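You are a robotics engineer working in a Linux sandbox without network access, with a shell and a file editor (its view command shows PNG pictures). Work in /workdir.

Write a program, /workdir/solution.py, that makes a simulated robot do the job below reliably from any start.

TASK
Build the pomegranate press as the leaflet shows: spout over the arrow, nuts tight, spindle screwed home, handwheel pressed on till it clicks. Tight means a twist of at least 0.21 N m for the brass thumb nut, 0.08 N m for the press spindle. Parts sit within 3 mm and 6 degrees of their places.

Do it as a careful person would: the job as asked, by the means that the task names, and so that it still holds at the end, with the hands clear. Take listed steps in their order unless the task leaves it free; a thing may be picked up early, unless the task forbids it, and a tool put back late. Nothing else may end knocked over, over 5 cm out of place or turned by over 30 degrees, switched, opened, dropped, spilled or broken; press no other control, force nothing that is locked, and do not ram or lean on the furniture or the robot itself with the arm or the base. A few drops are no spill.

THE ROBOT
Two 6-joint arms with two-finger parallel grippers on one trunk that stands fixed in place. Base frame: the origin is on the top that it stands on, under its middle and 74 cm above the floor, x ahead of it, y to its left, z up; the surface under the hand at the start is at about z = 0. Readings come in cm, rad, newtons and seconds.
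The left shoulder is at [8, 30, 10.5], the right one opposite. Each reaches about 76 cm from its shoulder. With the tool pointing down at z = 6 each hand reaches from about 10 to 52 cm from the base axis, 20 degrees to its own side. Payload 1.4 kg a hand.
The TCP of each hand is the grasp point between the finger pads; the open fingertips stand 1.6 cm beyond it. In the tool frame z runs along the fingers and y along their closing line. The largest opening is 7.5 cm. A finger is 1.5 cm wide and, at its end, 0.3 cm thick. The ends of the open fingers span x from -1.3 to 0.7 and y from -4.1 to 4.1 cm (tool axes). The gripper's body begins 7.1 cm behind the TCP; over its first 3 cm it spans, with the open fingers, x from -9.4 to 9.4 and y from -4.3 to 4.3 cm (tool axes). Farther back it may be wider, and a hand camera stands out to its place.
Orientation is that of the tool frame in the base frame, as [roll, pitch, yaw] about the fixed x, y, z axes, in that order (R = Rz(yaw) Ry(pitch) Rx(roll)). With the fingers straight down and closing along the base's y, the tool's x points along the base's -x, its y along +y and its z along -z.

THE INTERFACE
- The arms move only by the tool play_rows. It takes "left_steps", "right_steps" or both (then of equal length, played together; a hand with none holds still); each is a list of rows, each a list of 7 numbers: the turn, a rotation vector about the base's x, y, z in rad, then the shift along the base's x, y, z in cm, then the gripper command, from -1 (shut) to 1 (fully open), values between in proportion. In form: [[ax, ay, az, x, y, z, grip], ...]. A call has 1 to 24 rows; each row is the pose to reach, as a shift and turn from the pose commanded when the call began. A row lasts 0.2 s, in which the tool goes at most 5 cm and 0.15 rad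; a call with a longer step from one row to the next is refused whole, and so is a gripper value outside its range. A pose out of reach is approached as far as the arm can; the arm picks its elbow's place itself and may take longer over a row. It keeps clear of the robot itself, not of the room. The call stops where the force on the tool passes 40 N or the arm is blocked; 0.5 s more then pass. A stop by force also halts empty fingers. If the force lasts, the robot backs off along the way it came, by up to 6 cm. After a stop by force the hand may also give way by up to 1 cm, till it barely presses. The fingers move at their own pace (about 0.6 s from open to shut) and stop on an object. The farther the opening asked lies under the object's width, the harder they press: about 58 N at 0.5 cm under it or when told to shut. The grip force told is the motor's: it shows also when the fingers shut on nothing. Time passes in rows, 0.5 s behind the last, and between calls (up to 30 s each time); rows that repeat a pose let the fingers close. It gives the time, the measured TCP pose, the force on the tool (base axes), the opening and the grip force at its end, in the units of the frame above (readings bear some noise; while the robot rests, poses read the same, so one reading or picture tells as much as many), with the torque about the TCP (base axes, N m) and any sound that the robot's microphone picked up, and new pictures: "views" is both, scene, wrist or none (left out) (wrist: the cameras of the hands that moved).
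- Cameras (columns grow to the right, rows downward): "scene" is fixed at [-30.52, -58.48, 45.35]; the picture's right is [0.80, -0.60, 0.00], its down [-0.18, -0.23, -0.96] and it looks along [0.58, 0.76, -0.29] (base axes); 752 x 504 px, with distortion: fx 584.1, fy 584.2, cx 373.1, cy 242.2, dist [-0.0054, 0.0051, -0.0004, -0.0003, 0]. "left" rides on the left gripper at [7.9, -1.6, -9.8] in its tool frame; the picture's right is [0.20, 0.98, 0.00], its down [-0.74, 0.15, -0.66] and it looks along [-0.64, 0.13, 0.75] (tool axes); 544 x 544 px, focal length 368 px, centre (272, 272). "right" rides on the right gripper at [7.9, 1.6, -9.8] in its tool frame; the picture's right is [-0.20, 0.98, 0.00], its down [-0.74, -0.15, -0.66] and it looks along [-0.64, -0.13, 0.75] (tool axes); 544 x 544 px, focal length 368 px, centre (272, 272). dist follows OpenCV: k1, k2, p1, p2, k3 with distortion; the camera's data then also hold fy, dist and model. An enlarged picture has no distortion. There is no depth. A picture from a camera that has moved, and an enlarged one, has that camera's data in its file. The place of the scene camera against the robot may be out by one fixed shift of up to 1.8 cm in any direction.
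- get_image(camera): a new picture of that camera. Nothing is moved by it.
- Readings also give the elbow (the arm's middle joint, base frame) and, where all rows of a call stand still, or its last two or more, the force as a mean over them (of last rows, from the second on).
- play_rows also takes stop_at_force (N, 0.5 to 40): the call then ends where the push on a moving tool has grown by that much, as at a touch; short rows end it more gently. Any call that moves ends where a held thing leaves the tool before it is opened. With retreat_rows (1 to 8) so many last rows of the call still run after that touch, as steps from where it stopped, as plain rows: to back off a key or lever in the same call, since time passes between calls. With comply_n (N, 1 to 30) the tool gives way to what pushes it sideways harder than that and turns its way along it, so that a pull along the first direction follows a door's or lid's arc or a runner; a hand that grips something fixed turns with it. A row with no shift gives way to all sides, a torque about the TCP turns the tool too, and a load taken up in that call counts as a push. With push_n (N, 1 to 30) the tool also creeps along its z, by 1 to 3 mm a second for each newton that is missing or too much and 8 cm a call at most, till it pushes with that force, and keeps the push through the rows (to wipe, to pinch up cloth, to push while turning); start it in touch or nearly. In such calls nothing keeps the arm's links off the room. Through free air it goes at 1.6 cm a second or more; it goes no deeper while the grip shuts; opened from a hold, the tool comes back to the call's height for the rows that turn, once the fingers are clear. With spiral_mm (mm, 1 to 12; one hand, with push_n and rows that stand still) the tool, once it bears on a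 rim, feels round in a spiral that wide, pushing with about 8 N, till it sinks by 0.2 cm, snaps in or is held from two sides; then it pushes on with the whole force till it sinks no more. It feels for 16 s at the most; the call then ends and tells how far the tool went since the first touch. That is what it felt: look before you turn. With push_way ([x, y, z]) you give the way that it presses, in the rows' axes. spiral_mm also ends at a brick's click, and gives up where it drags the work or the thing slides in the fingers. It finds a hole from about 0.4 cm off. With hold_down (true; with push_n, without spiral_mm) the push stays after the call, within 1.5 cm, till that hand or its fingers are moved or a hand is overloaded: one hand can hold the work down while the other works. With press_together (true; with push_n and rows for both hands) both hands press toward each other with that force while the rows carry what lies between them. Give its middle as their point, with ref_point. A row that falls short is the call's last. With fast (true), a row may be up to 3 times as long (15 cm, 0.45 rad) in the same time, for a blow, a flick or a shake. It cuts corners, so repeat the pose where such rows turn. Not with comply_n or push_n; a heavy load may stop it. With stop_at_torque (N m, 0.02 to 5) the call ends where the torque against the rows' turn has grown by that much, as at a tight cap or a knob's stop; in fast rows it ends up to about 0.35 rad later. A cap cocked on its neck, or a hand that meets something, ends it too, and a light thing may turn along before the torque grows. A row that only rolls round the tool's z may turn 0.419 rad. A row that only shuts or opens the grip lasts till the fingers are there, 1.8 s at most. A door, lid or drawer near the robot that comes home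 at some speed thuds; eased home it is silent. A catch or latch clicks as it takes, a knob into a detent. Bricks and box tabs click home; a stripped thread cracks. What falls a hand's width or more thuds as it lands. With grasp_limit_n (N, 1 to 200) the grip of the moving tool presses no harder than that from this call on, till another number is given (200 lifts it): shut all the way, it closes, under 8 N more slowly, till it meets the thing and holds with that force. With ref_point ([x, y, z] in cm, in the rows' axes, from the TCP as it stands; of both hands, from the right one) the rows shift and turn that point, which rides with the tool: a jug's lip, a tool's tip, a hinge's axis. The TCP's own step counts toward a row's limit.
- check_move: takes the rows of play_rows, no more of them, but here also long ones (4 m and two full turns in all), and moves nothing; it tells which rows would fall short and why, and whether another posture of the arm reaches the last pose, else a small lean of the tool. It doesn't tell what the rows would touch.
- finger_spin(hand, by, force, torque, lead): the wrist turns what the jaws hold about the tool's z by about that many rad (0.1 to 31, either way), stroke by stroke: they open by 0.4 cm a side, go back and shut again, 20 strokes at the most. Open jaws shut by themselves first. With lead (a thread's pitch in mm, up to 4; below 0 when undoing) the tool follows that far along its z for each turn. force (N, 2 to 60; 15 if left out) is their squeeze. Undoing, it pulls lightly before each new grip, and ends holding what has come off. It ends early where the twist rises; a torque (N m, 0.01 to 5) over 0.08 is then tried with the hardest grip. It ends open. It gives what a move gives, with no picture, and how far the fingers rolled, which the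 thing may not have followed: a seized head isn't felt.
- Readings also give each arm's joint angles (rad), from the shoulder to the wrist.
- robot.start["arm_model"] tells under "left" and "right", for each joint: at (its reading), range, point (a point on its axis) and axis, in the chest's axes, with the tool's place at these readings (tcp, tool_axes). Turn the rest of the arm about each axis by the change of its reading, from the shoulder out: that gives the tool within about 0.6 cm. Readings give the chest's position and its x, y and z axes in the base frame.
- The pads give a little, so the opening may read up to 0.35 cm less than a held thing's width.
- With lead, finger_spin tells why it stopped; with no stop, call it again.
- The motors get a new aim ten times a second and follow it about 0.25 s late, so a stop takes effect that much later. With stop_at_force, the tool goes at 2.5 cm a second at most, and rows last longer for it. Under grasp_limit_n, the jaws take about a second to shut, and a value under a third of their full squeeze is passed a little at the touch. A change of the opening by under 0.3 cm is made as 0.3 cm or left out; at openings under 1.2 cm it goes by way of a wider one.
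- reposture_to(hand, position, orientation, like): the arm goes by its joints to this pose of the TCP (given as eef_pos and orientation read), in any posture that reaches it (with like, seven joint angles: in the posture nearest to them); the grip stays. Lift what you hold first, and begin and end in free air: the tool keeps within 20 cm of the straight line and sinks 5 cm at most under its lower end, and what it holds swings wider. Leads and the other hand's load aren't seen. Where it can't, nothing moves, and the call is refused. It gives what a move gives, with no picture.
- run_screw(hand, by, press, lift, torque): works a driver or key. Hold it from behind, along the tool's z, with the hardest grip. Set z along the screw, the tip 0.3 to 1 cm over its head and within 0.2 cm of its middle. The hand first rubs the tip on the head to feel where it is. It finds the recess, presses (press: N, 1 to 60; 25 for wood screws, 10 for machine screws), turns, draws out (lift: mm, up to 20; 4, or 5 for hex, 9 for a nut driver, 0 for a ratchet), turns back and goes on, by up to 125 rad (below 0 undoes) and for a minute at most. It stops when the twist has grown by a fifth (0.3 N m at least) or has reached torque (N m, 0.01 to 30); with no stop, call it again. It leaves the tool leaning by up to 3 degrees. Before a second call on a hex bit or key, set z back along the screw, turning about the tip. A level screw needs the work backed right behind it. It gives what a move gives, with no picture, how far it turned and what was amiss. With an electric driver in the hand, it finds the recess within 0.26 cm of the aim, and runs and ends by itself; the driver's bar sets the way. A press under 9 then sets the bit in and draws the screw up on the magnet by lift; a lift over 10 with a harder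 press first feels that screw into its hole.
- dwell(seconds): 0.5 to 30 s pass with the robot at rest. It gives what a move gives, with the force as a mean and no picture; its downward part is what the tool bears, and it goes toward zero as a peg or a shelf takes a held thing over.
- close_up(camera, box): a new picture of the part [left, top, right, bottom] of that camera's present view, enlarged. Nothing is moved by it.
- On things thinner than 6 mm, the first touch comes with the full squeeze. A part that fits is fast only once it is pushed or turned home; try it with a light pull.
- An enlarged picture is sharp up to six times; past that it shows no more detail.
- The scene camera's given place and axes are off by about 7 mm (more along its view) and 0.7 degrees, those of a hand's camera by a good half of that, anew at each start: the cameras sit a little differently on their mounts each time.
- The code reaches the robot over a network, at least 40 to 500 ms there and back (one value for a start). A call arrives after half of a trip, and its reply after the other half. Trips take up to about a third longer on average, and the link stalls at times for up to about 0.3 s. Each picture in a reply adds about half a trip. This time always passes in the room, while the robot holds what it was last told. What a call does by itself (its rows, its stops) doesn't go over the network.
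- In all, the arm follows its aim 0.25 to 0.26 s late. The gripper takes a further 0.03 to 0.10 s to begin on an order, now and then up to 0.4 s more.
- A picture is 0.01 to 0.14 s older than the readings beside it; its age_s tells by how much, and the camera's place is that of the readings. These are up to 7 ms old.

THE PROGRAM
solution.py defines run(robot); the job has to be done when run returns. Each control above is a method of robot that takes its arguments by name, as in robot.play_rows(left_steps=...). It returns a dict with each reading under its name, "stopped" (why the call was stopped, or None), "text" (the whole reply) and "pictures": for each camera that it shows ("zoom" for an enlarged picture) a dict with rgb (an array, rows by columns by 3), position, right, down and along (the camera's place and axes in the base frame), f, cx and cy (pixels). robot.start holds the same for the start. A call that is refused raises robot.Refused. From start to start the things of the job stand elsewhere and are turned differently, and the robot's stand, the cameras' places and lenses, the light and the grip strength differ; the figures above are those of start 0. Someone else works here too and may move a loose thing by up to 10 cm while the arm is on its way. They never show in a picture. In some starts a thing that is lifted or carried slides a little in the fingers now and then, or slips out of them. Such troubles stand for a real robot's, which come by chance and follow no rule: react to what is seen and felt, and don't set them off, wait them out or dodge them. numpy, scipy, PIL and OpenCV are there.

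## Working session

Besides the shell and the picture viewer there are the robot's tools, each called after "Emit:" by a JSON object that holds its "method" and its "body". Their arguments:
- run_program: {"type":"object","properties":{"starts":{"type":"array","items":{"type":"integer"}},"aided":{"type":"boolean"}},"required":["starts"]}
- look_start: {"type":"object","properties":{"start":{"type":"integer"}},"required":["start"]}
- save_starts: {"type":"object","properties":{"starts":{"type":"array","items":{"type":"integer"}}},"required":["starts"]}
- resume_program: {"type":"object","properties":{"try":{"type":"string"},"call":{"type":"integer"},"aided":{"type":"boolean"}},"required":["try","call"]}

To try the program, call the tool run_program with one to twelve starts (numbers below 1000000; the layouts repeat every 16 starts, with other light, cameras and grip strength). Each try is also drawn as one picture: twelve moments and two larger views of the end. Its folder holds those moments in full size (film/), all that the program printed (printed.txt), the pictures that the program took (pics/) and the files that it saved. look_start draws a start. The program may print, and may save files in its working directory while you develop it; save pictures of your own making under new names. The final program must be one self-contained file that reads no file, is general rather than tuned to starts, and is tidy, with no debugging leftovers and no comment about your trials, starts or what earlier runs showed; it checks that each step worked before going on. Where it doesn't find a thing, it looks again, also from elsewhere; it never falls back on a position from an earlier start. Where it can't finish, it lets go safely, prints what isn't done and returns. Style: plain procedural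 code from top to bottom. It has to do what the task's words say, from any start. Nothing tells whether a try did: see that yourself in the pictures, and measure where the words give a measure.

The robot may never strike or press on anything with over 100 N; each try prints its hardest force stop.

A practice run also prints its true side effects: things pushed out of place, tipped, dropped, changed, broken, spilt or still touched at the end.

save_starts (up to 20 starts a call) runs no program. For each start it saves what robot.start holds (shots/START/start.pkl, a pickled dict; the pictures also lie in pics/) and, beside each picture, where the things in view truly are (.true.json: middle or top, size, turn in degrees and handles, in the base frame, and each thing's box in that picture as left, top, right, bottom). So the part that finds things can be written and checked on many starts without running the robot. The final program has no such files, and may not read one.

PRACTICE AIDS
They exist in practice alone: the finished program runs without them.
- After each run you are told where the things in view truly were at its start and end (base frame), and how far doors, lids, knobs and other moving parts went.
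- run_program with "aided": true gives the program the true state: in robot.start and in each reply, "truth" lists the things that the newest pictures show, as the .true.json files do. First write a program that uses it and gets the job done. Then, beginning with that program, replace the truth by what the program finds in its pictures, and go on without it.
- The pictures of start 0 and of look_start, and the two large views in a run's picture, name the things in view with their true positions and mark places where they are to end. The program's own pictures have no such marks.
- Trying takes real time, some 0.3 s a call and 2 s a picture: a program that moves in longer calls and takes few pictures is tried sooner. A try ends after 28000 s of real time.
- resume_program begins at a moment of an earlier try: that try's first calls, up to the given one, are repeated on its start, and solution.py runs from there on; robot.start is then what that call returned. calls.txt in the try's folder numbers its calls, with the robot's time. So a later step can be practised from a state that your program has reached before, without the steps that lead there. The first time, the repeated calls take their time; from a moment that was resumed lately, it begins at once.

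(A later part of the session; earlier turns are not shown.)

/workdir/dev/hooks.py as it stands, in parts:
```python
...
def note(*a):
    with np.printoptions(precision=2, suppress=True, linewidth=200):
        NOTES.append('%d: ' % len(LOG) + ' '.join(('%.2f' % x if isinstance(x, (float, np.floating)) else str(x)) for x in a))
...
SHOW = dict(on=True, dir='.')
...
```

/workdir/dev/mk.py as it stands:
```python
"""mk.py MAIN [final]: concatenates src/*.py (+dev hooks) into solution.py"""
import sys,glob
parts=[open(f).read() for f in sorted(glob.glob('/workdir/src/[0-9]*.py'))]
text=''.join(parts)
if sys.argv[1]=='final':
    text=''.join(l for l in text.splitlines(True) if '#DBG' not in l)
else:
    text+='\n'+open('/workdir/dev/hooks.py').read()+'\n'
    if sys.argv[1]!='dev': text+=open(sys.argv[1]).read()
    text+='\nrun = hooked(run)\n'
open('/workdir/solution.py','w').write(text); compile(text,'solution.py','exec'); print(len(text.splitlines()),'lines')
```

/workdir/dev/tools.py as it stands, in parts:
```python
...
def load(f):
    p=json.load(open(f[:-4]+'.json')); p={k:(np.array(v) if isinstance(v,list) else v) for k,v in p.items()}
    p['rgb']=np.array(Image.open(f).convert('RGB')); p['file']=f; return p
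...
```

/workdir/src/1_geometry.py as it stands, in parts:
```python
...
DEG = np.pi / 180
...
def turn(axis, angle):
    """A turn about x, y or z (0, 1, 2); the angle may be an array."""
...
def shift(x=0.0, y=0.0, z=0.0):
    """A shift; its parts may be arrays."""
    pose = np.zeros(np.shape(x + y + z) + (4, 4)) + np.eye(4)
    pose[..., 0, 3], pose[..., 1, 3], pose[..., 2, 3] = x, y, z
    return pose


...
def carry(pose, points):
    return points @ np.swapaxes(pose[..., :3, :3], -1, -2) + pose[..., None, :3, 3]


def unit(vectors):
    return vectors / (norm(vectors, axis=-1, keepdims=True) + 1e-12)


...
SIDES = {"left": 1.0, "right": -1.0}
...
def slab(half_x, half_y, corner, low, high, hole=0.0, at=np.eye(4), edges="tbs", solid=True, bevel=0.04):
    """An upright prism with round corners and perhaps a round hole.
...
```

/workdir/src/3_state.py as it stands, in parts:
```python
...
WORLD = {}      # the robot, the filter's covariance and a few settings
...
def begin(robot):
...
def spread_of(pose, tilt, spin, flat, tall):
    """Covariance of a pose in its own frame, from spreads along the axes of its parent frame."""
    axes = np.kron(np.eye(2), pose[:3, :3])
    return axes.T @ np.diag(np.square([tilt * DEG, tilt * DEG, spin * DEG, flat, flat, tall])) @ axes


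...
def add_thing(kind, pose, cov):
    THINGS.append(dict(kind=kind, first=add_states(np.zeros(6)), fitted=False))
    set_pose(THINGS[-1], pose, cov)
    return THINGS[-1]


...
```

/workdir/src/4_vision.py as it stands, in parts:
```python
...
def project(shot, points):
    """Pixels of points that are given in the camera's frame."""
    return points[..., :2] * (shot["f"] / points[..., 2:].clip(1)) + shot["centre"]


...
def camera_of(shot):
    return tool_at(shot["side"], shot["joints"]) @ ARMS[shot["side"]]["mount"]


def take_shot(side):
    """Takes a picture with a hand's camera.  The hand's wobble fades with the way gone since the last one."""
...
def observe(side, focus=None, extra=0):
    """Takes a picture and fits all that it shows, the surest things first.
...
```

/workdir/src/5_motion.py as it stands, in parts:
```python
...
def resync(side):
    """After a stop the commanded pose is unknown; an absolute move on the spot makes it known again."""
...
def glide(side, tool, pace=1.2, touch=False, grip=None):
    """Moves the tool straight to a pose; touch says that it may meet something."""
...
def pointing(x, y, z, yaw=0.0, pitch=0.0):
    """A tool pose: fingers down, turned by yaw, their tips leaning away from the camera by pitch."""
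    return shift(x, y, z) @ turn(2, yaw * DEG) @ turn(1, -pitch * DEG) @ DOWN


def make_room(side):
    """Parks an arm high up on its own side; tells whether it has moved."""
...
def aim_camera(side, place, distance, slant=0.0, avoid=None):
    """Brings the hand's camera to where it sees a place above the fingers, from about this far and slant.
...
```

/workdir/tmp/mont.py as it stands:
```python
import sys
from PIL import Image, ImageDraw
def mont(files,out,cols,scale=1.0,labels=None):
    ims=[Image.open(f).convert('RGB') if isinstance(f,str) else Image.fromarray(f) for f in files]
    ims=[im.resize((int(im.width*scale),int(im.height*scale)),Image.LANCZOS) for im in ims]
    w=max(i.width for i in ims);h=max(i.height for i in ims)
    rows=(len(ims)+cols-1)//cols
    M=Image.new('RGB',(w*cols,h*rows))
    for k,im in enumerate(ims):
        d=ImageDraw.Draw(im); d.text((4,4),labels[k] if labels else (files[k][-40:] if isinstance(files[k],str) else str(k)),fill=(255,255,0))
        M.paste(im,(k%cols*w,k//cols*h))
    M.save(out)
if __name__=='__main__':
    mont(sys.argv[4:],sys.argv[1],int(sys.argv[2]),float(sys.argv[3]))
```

```bash
cd /workdir && cat > dev/e5.py <<'E'
def run(robot):
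    begin(robot); SHOW['on']=False
    for side in SIDES:
        take_shot(side)
        glide(side, pointing(36, 29.5*SIDES[side], 29, 0, 32), 3.0); resync(side)
    WORLD["keep_out"] = [slab(45, 130, 1, -5, 9, at=shift(50)), slab(10, 20, 1, -5, 30, at=shift(63,28)), slab(12, 12, 1, -5, 17, at=shift(42,-28)), slab(2,11,1,0,20.5,at=shift(30,28))]
    make_room("right")
    for kind,x,y,a in (("base",30,28,90),("floor",43.6,48.6,-101),("hoop",39.8,9.2,0),("plunger",38.9,62.1,0),("bar",42.6,28.2,90),("nut",14.5,3.8,0),("nut",46.9,5.2,0),("full rack",24.1,3.8,-101)):
        T=shift(x,y)@turn(2,a*DEG); add_thing(kind,T,spread_of(T,0,1,0.1,0.02))
    aim_camera("left",np.array([36,20,0.]),42); observe("left")
    for side,P,w in (("left",(48.5,60,1),5),("left",(14.5,3.8,1),3),("left",(41,-5,2),7),("left",(55,-6,1),7),("left",(24,4,3),9),("left",(30,18.8,18),3),("left",(35,23,4),4),("left",(39.8,9.2,1),7),("left",(43.6,48.6,1),7),("left",(14,54,1),10),("left",(55,28,8),0)):
        P=np.array(P,float); avoid=None
        for dist,slant in ((28,10),(26,50),(26,66)) if w else ((50,30),(45,45)):
            if not aim_camera(side,P,dist,slant,avoid): note('none',P); continue
            shot=observe(side); C=camera_of(shot); avoid=unit(C[:3,3]-P); d=carry(inv(C),P[None])[0]; u,v=project(shot,d); h=max(46,w*368/d[2])
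            if w: robot.close_up(camera=side,box=[int(np.clip(a,0,544)) for a in (u-h,v-h,u+h,v+h)])
            note('view',P,C[:3,3])
E
python dev/mk.py dev/e5.py
```

```text
1101 lines
```

Emit:
{"method": "run_program", "body": {"starts": [0]}}

```text
start 0: the program ran to its end; ended at 170 s after 105 calls; force stops 0; side effects: none; picture: runs/009_start0/film.png
truly, at the start (base frame, cm): juice pan middle [11.7, 54.2, 1.1], turned -34.0 degrees; basket floor middle [43.6, 48.6, 0.9], turned -101.0 degrees; oak stave middle [23.0, 10.9, 4.3], turned -101.0 degrees; oak stave middle [22.2, 6.4, 4.3], turned -101.0 degrees; oak stave middle [21.3, 2.0, 4.3], turned -101.0 degrees; oak stave middle [20.4, -2.4, 4.3], turned -101.0 degrees; oak stave middle [27.7, 9.9, 4.3], turned -101.0 degrees; oak stave middle [26.9, 5.5, 4.3], turned -101.0 degrees; oak stave middle [26.0, 1.1, 4.3], turned -101.0 degrees; oak stave middle [25.1, -3.3, 4.3], turned -101.0 degrees; basket hoop middle [39.8, 9.2, 0.9], turned -86.0 degrees; pressing plunger middle [38.9, 62.1, 4.2], turned -79.0 degrees; crossbar middle [42.6, 28.2, 0.8], turned -90.0 degrees; washer middle [41.1, -3.0, 2.7], turned -90.0 degrees; brass thumb nut middle [14.5, 3.8, 1.0], turned -57.0 degrees; brass thumb nut middle [46.9, 5.2, 1.0], turned 150.0 degrees
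truly, at the end (base frame, cm): juice pan middle [11.7, 54.2, 1.1], turned -34.0 degrees; basket floor middle [43.6, 48.6, 0.9], turned -101.0 degrees; oak stave middle [23.0, 10.9, 4.3], turned -101.0 degrees; oak stave middle [22.2, 6.4, 4.3], turned -101.0 degrees; oak stave middle [21.3, 2.0, 4.3], turned -101.0 degrees; basket hoop middle [39.8, 9.2, 0.9], turned -86.0 degrees; pressing plunger middle [38.9, 62.1, 4.2], turned -79.0 degrees; crossbar middle [42.6, 28.2, 0.8], turned -90.0 degrees; washer middle [41.1, -3.0, 2.7], turned -90.0 degrees; washer middle [41.1, -7.0, 2.7], turned -90.0 degrees; brass thumb nut middle [14.5, 3.8, 1.0], turned -57.0 degrees; brass thumb nut middle [46.9, 5.2, 1.0], turned 150.0 degrees; press spindle middle [58.4, -2.5, 1.2], turned 2.0 degrees; handwheel middle [51.5, 64.3, 1.2], turned 120.0 degrees; parts board middle [40.5, -5.0, 1.3], turned -90.0 degrees; stave block middle [24.1, 3.8, 0.9], turned -101.0 degrees
calls 105 cpu 15
```

```bash
cd /workdir; grep -E 'view|none' runs/009_start0/notes.txt | cut -c1-70 | head -40; python tmp/mont.py tmp/a.png 5 0.62 $(ls runs/009_start0/pics/*zoom.png | head -20); python - <<'E'
import pickle,glob
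S={}
for f in glob.glob('runs/00[5-8]*/log.pkl'):
    d=pickle.load(open(f,'rb')); L=d['log'] if isinstance(d,dict) else d
    for e in L:
        for t in e['r'].get('truth',[]): S.setdefault(t['name'],t)
for t in S.values(): print(t)
E
```

```text
12: view [48.5 60.   1. ] [37.42 55.94 31.81]
15: view [48.5 60.   1. ] [30.84 64.32 28.18]
18: view [48.5 60.   1. ] [36.65 27.37 21.64]
21: view [14.5  3.8  1. ] [10.57 12.53 30.51]
24: view [14.5  3.8  1. ] [19.83 22.44 18.83]
27: view [14.5  3.8  1. ] [ 8.53 22.37 25.09]
30: view [41. -5.  2.] [33.44  9.62 24.9 ]
33: view [41. -5.  2.] [46.97 15.82 17.95]
36: view [41. -5.  2.] [23.95  1.   26.2 ]
39: view [55. -6.  1.] [37.31  2.14 27.14]
42: view [55. -6.  1.] [21.72  0.12 22.87]
45: view [55. -6.  1.] [43.41 15.54 28.22]
48: view [24.  4.  3.] [21.3  10.29 28.4 ]
51: view [24.  4.  3.] [11.03 12.89 25.49]
54: view [24.  4.  3.] [23.65 21.21 25.51]
57: view [30.  18.8 18. ] [26.05 15.11 37.53]
60: view [30.  18.8 18. ] [17.91 24.33 29.73]
63: view [30.  18.8 18. ] [11.06 15.74 24.33]
66: view [35. 23.  4.] [32.17 19.13 31.06]
69: view [35. 23.  4.] [13.78 13.36 22.42]
72: view [35. 23.  4.] [ 7.27 14.77 15.26]
75: view [39.8  9.2  1. ] [32.62  5.77 28.89]
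78: view [39.8  9.2  1. ] [20.14 -1.02 16.58]
81: view [39.8  9.2  1. ] [12.7  10.07 18.96]
84: view [43.6 48.6  1. ] [32.27 42.7  28.62]
87: view [43.6 48.6  1. ] [20.9  62.45 22.44]
91: view [43.6 48.6  1. ] [42.74 19.79 16.37]
94: view [14. 54.  1.] [20.02 48.12 24.64]
97: view [14. 54.  1.] [ 1.29 39.73 23.99]
100: view [14. 54.  1.] [ 2.08 60.7  21.19]
102: view [55. 28.  8.] [29.16 25.99 39.22]
105: view [55. 28.  8.] [33.09 -3.33 21.17]
{'name': 'juice pan', 'centre': [4.2, 64.0, 1.1], 'size': [14.0, 16.4, 2.2], 'yaw': 158.0, 'tilt': 0, 'foot_top_z': [0.0, 2.2]}
{'name': 'basket floor', 'centre': [38.9, 72.8, 0.9], 'size': [11.4, 11.4, 1.8], 'yaw': -92.0, 'tilt': 0, 'foot_top_z': [0.0, 1.8]}
{'name': 'oak stave', 'centre': [14.8, 30.3, 4.3], 'size': [2.9, 0.8, 7.5], 'yaw': -83.0, 'tilt': 0, 'foot_top_z': [0.5, 8.0]}
{'name': 'basket hoop', 'centre': [33.4, 34.4, 0.9], 'size': [11.1, 11.1, 1.8], 'yaw': -89.0, 'tilt': 0, 'foot_top_z': [0.0, 1.8]}
{'name': 'pressing plunger', 'centre': [38.0, 87.4, 4.2], 'size': [7.7, 7.7, 8.3], 'yaw': -30.0, 'tilt': 0, 'foot_top_z': [0.0, 8.3]}
{'name': 'crossbar', 'centre': [39.9, 54.0, 0.8], 'size': [21.8, 3.4, 1.6], 'yaw': -86.0, 'tilt': 0, 'foot_top_z': [0.0, 1.6]}
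{'name': 'washer', 'centre': [36.1, 22.0, 2.7], 'size': [2.4, 2.4, 0.3], 'yaw': -90.0, 'tilt': 0, 'foot_top_z': [2.5, 2.8]}
{'name': 'brass thumb nut', 'centre': [36.0, 54.7, 1.0], 'size': [2.8, 2.8, 2.0], 'yaw': -41.0, 'tilt': 0, 'foot_top_z': [0.0, 2.0]}
{'name': 'press spindle', 'centre': [52.3, 19.4, 1.2], 'size': [2.8, 2.8, 7.2], 'yaw': 48.0, 'tilt': 80, 'foot_top_z': [-1.3, 3.7]}
{'name': 'handwheel', 'centre': [55.1, 86.5, 1.2], 'size': [7.1, 7.1, 2.4], 'yaw': 104.0, 'tilt': 0, 'foot_top_z': [0.0, 2.4]}
```

View /workdir/tmp/a.png

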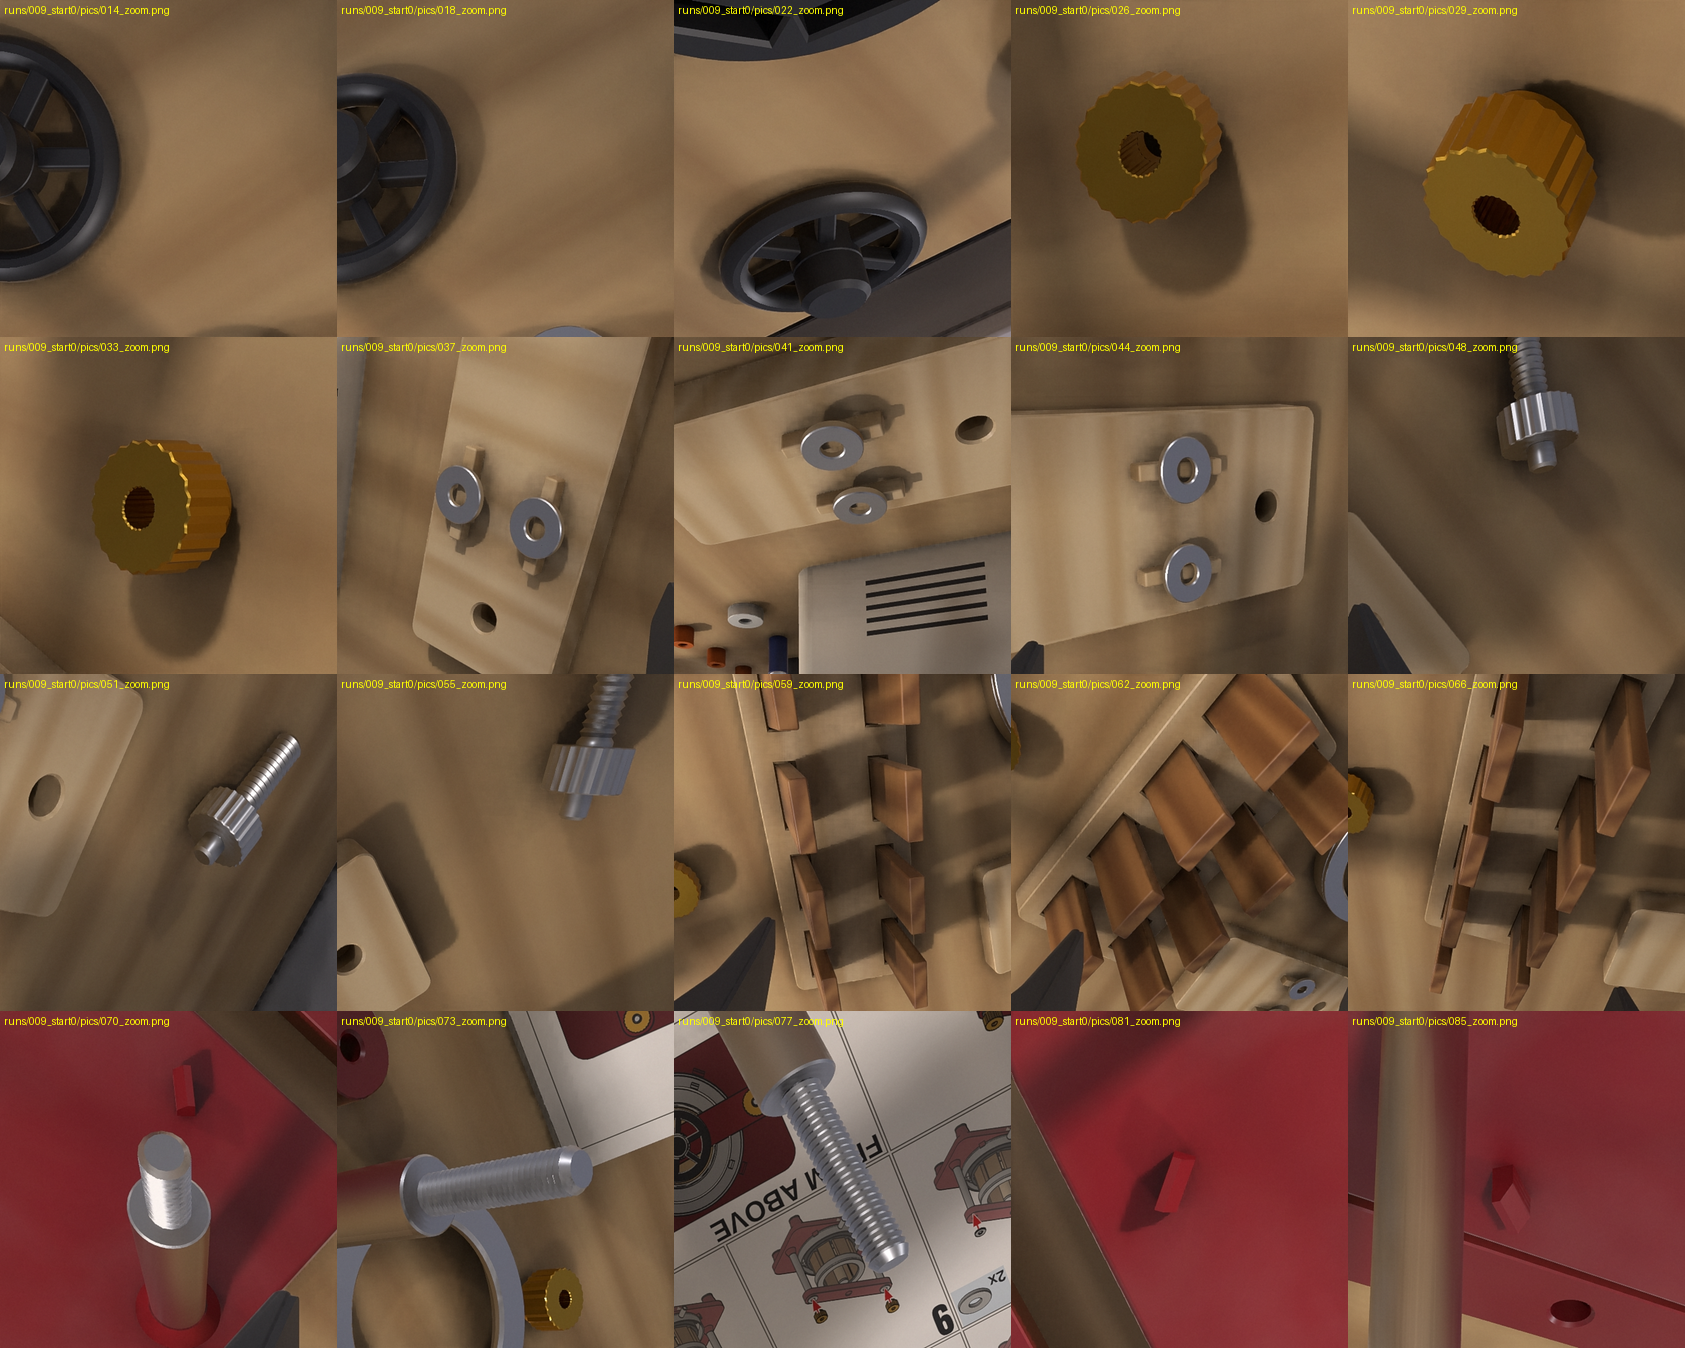

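```bash
cd /workdir; python tmp/mont.py tmp/a.png 4 0.7 $(ls runs/009_start0/pics/*zoom.png | tail -10) $(ls runs/009_start0/pics/*left.png | tail -2)
```

```text
(no output)
```

View /workdir/tmp/a.png

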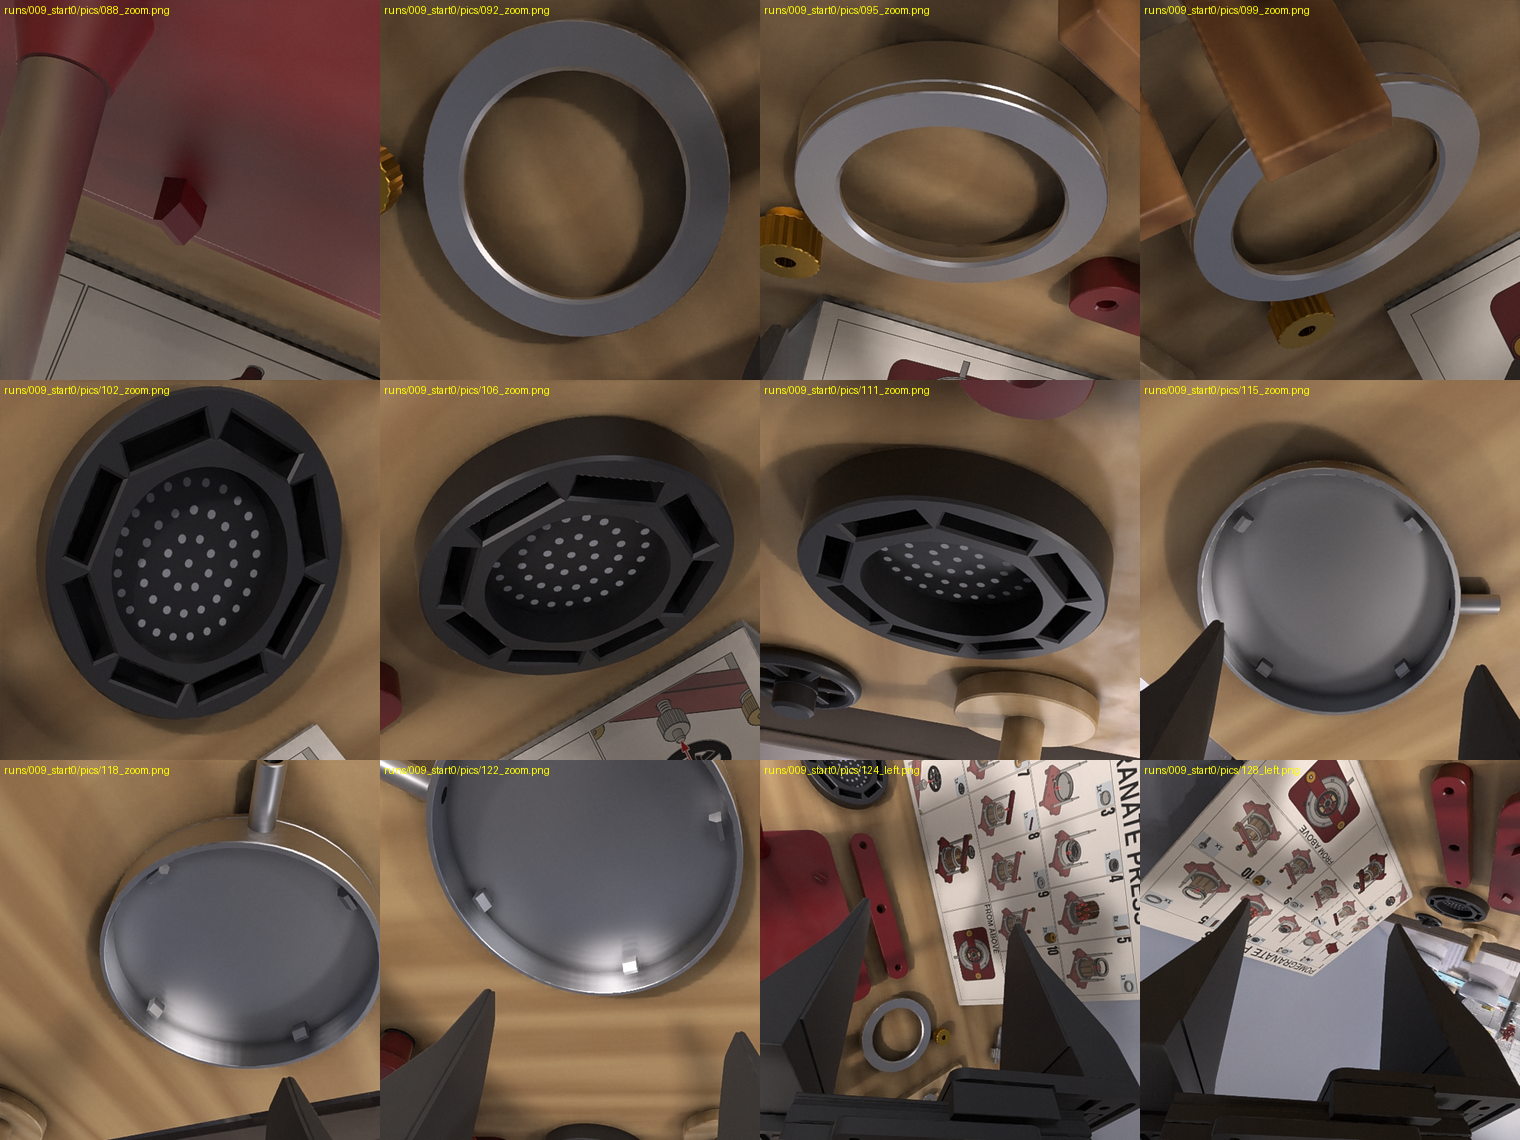

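```bash
cd /workdir; python - <<'E'
from PIL import Image
import sys,numpy as np; sys.path.insert(0,'tmp')
from mont import mont
d='runs/009_start0/pics/'
def c(f,b,g=0.7): return (255*(np.array(Image.open(f).convert('RGB').crop(b).resize((400,400),Image.LANCZOS))/220.).clip(0,1)**g).astype(np.uint8)
mont([c(d+'029_zoom.png',(100,100,460,460)),c(d+'095_zoom.png',(0,270,140,410)),c(d+'073_zoom.png',(320,390,480,550)),c('runs/003_start9/pics/010_zoom.png',(470,230,580,340)),c('runs/003_start9/pics/010_zoom.png',(590,395,690,495)),c('runs/003_start9/pics/007_zoom.png',(130,20,260,150)),c(d+'022_zoom.png',(60,220,420,544)),c(d+'051_zoom.png',(270,60,520,330))],'tmp/a.png',4,labels=list('abcdefgh'))
E
```

```text
(no output)
```

View /workdir/tmp/a.png

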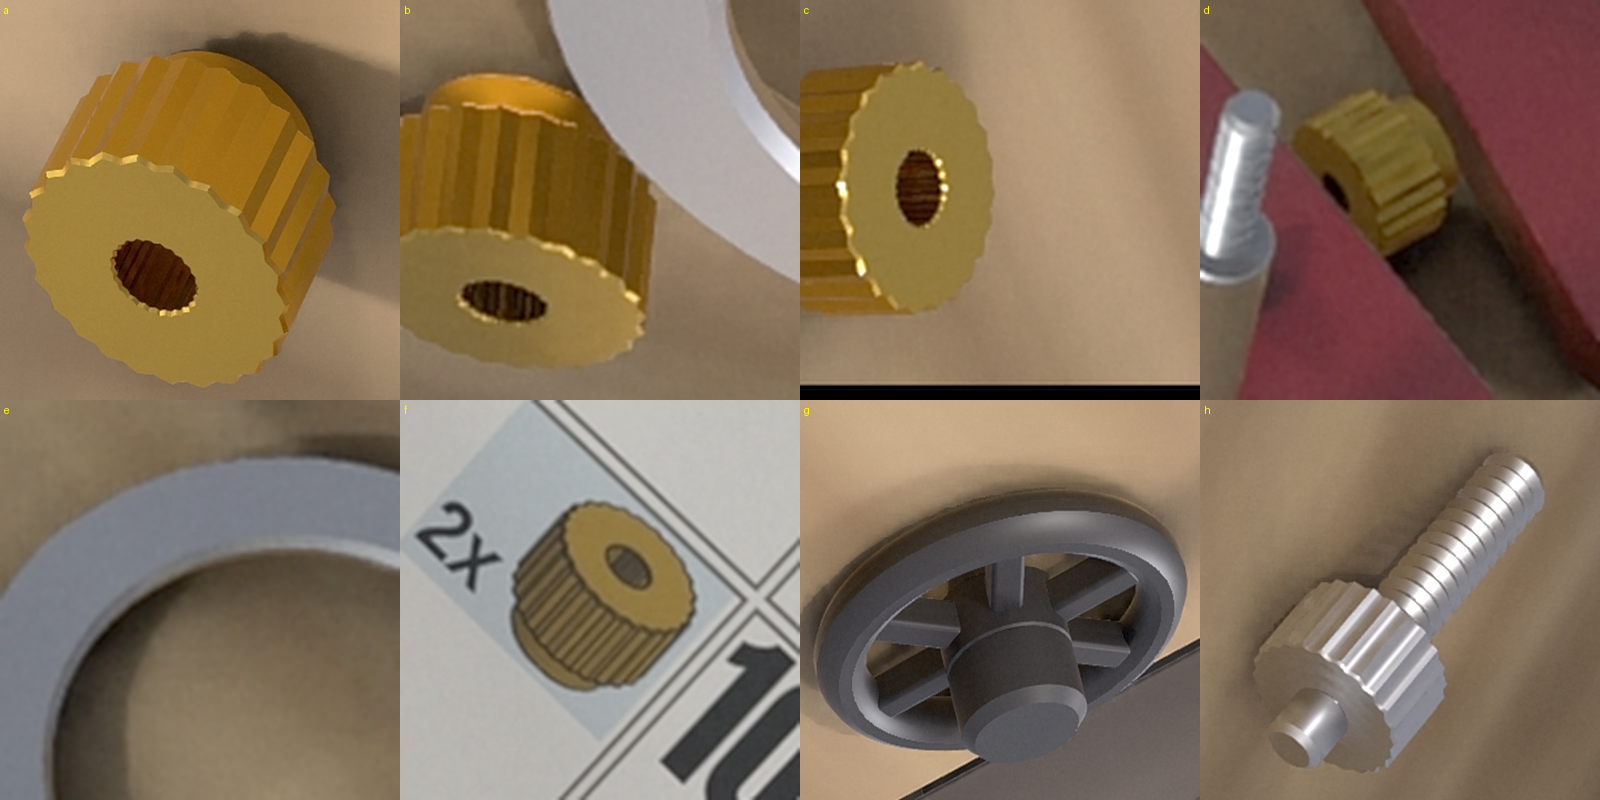

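```bash
cd /workdir && ls -la . src dev tmp runs | head -150 && wc -l src/*.py dev/*.py
```

```text
.:
total 104
drwxr-xr-x 10 agent agent  4096 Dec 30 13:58 .
drwxr-xr-x 22 root  root   4096 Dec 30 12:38 ..
drwxr-xr-x  2 agent agent  4096 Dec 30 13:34 __pycache__
drwxr-xr-x  2 agent agent  4096 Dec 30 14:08 dev
drwxr-xr-x  2 agent agent  4096 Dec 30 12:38 pics
drwxr-xr-x 17 agent agent  4096 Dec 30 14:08 runs
drwxr-xr-x 18 agent agent  4096 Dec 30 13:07 shots
-rw-r--r--  1 agent agent 59234 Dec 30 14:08 solution.py
drwxr-xr-x  2 agent agent  4096 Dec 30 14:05 src
drwxr-xr-x  3 agent agent  4096 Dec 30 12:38 start0
drwxr-xr-x  3 agent agent  4096 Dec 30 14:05 tmp

dev:
total 92
drwxr-xr-x  2 agent agent 4096 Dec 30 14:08 .
drwxr-xr-x 10 agent agent 4096 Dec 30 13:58 ..
-rw-r--r--  1 agent agent 3369 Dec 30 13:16 ba.py
-rw-r--r--  1 agent agent 4606 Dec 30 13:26 dimfit.py
-rw-r--r--  1 agent agent 2615 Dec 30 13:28 dims.py
-rw-r--r--  1 agent agent  844 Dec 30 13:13 e1.py
-rw-r--r--  1 agent agent 1867 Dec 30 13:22 e2.py
-rw-r--r--  1 agent agent 1709 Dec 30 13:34 e3.py
-rw-r--r--  1 agent agent  671 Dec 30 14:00 e4.py
-rw-r--r--  1 agent agent 1483 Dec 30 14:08 e5.py
-rw-r--r--  1 agent agent 2285 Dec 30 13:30 errfit.py
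-rw-r--r--  1 agent agent 2438 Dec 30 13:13 exp_base.py
-rw-r--r--  1 agent agent 1240 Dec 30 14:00 fake.py
-rw-r--r--  1 agent agent 3601 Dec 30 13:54 fingerfit.py
-rw-r--r--  1 agent agent 7045 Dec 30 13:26 geo.py
-rw-r--r--  1 agent agent 2102 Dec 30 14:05 hooks.py
-rw-r--r--  1 agent agent 2004 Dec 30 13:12 kin.py
-rw-r--r--  1 agent agent  560 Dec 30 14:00 mk.py
-rwxr-xr-x  1 agent agent  110 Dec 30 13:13 mk.sh
-rw-r--r--  1 agent agent 1151 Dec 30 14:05 replay.py
-rw-r--r--  1 agent agent  999 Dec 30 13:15 tools.py

runs:
total 68
drwxr-xr-x 17 agent agent 4096 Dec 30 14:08 .
drwxr-xr-x 10 agent agent 4096 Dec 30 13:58 ..
drwxr-xr-x  3 agent agent 4096 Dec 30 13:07 002_start1
drwxr-xr-x  4 agent agent 4096 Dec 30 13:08 003_start9
drwxr-xr-x  4 agent agent 4096 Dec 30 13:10 004_start10
drwxr-xr-x  4 agent agent 4096 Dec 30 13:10 004_start8
drwxr-xr-x  4 agent agent 4096 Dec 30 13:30 005_start1
drwxr-xr-x  4 agent agent 4096 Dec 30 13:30 005_start10
drwxr-xr-x  4 agent agent 4096 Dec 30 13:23 006_start10
drwxr-xr-x  4 agent agent 4096 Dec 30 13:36 007_start10
drwxr-xr-x  4 agent agent 4096 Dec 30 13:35 007_start20
drwxr-xr-x  4 agent agent 4096 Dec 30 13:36 007_start25
drwxr-xr-x  4 agent agent 4096 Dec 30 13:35 007_start3
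drwxr-xr-x  4 agent agent 4096 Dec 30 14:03 008_start0
drwxr-xr-x  4 agent agent 4096 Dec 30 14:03 008_start2
drwxr-xr-x  4 agent agent 4096 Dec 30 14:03 008_start8
drwxr-xr-x  4 agent agent 4096 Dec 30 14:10 009_start0

src:
total 72
drwxr-xr-x  2 agent agent  4096 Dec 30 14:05 .
drwxr-xr-x 10 agent agent  4096 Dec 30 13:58 ..
-rw-r--r--  1 agent agent 14216 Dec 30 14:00 1_geometry.py
-rw-r--r--  1 agent agent  5607 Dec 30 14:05 2_parts.py
-rw-r--r--  1 agent agent  3518 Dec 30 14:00 3_state.py
-rw-r--r--  1 agent agent 19009 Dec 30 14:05 4_vision.py
-rw-r--r--  1 agent agent 13278 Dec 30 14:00 5_motion.py

tmp:
total 11240
drwxr-xr-x  3 agent agent    4096 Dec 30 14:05 .
drwxr-xr-x 10 agent agent    4096 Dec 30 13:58 ..
-rw-r--r--  1 agent agent 1116280 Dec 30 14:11 a.png
-rw-r--r--  1 agent agent     486 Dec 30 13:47 a7.py
-rw-r--r--  1 agent agent 1981738 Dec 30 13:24 b.png
-rw-r--r--  1 agent agent   18716 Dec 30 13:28 f1.pkl
-rw-r--r--  1 agent agent    1137 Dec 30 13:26 f1.py
-rw-r--r--  1 agent agent   23050 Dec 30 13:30 f2.pkl
-rw-r--r--  1 agent agent    1557 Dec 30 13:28 f2.py
-rw-r--r--  1 agent agent    6748 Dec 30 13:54 finger.pkl
-rw-r--r--  1 agent agent   25935 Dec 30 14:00 log.pkl
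-rw-r--r--  1 agent agent 1923856 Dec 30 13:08 m0.png
-rw-r--r--  1 agent agent 2226182 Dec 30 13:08 m1.png
-rw-r--r--  1 agent agent 2112721 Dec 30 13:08 m2.png
-rw-r--r--  1 agent agent 2010882 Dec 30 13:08 m3.png
-rw-r--r--  1 agent agent     744 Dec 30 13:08 mont.py
-rw-r--r--  1 agent agent     902 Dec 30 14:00 notes.txt
-rw-r--r--  1 agent agent    9559 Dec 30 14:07 out.txt
-rw-r--r--  1 agent agent     867 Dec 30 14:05 t.py
drwxr-xr-x  2 agent agent    4096 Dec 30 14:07 v
  290 src/1_geometry.py
   68 src/2_parts.py
   86 src/3_state.py
  333 src/4_vision.py
  270 src/5_motion.py
   59 dev/ba.py
   70 dev/dimfit.py
   28 dev/dims.py
   15 dev/e1.py
   27 dev/e2.py
   33 dev/e3.py
   12 dev/e4.py
   17 dev/e5.py
   32 dev/errfit.py
   44 dev/exp_base.py
   22 dev/fake.py
   51 dev/fingerfit.py
  113 dev/geo.py
   33 dev/hooks.py
   35 dev/kin.py
   11 dev/mk.py
   21 dev/replay.py
   18 dev/tools.py
 1688 total
```

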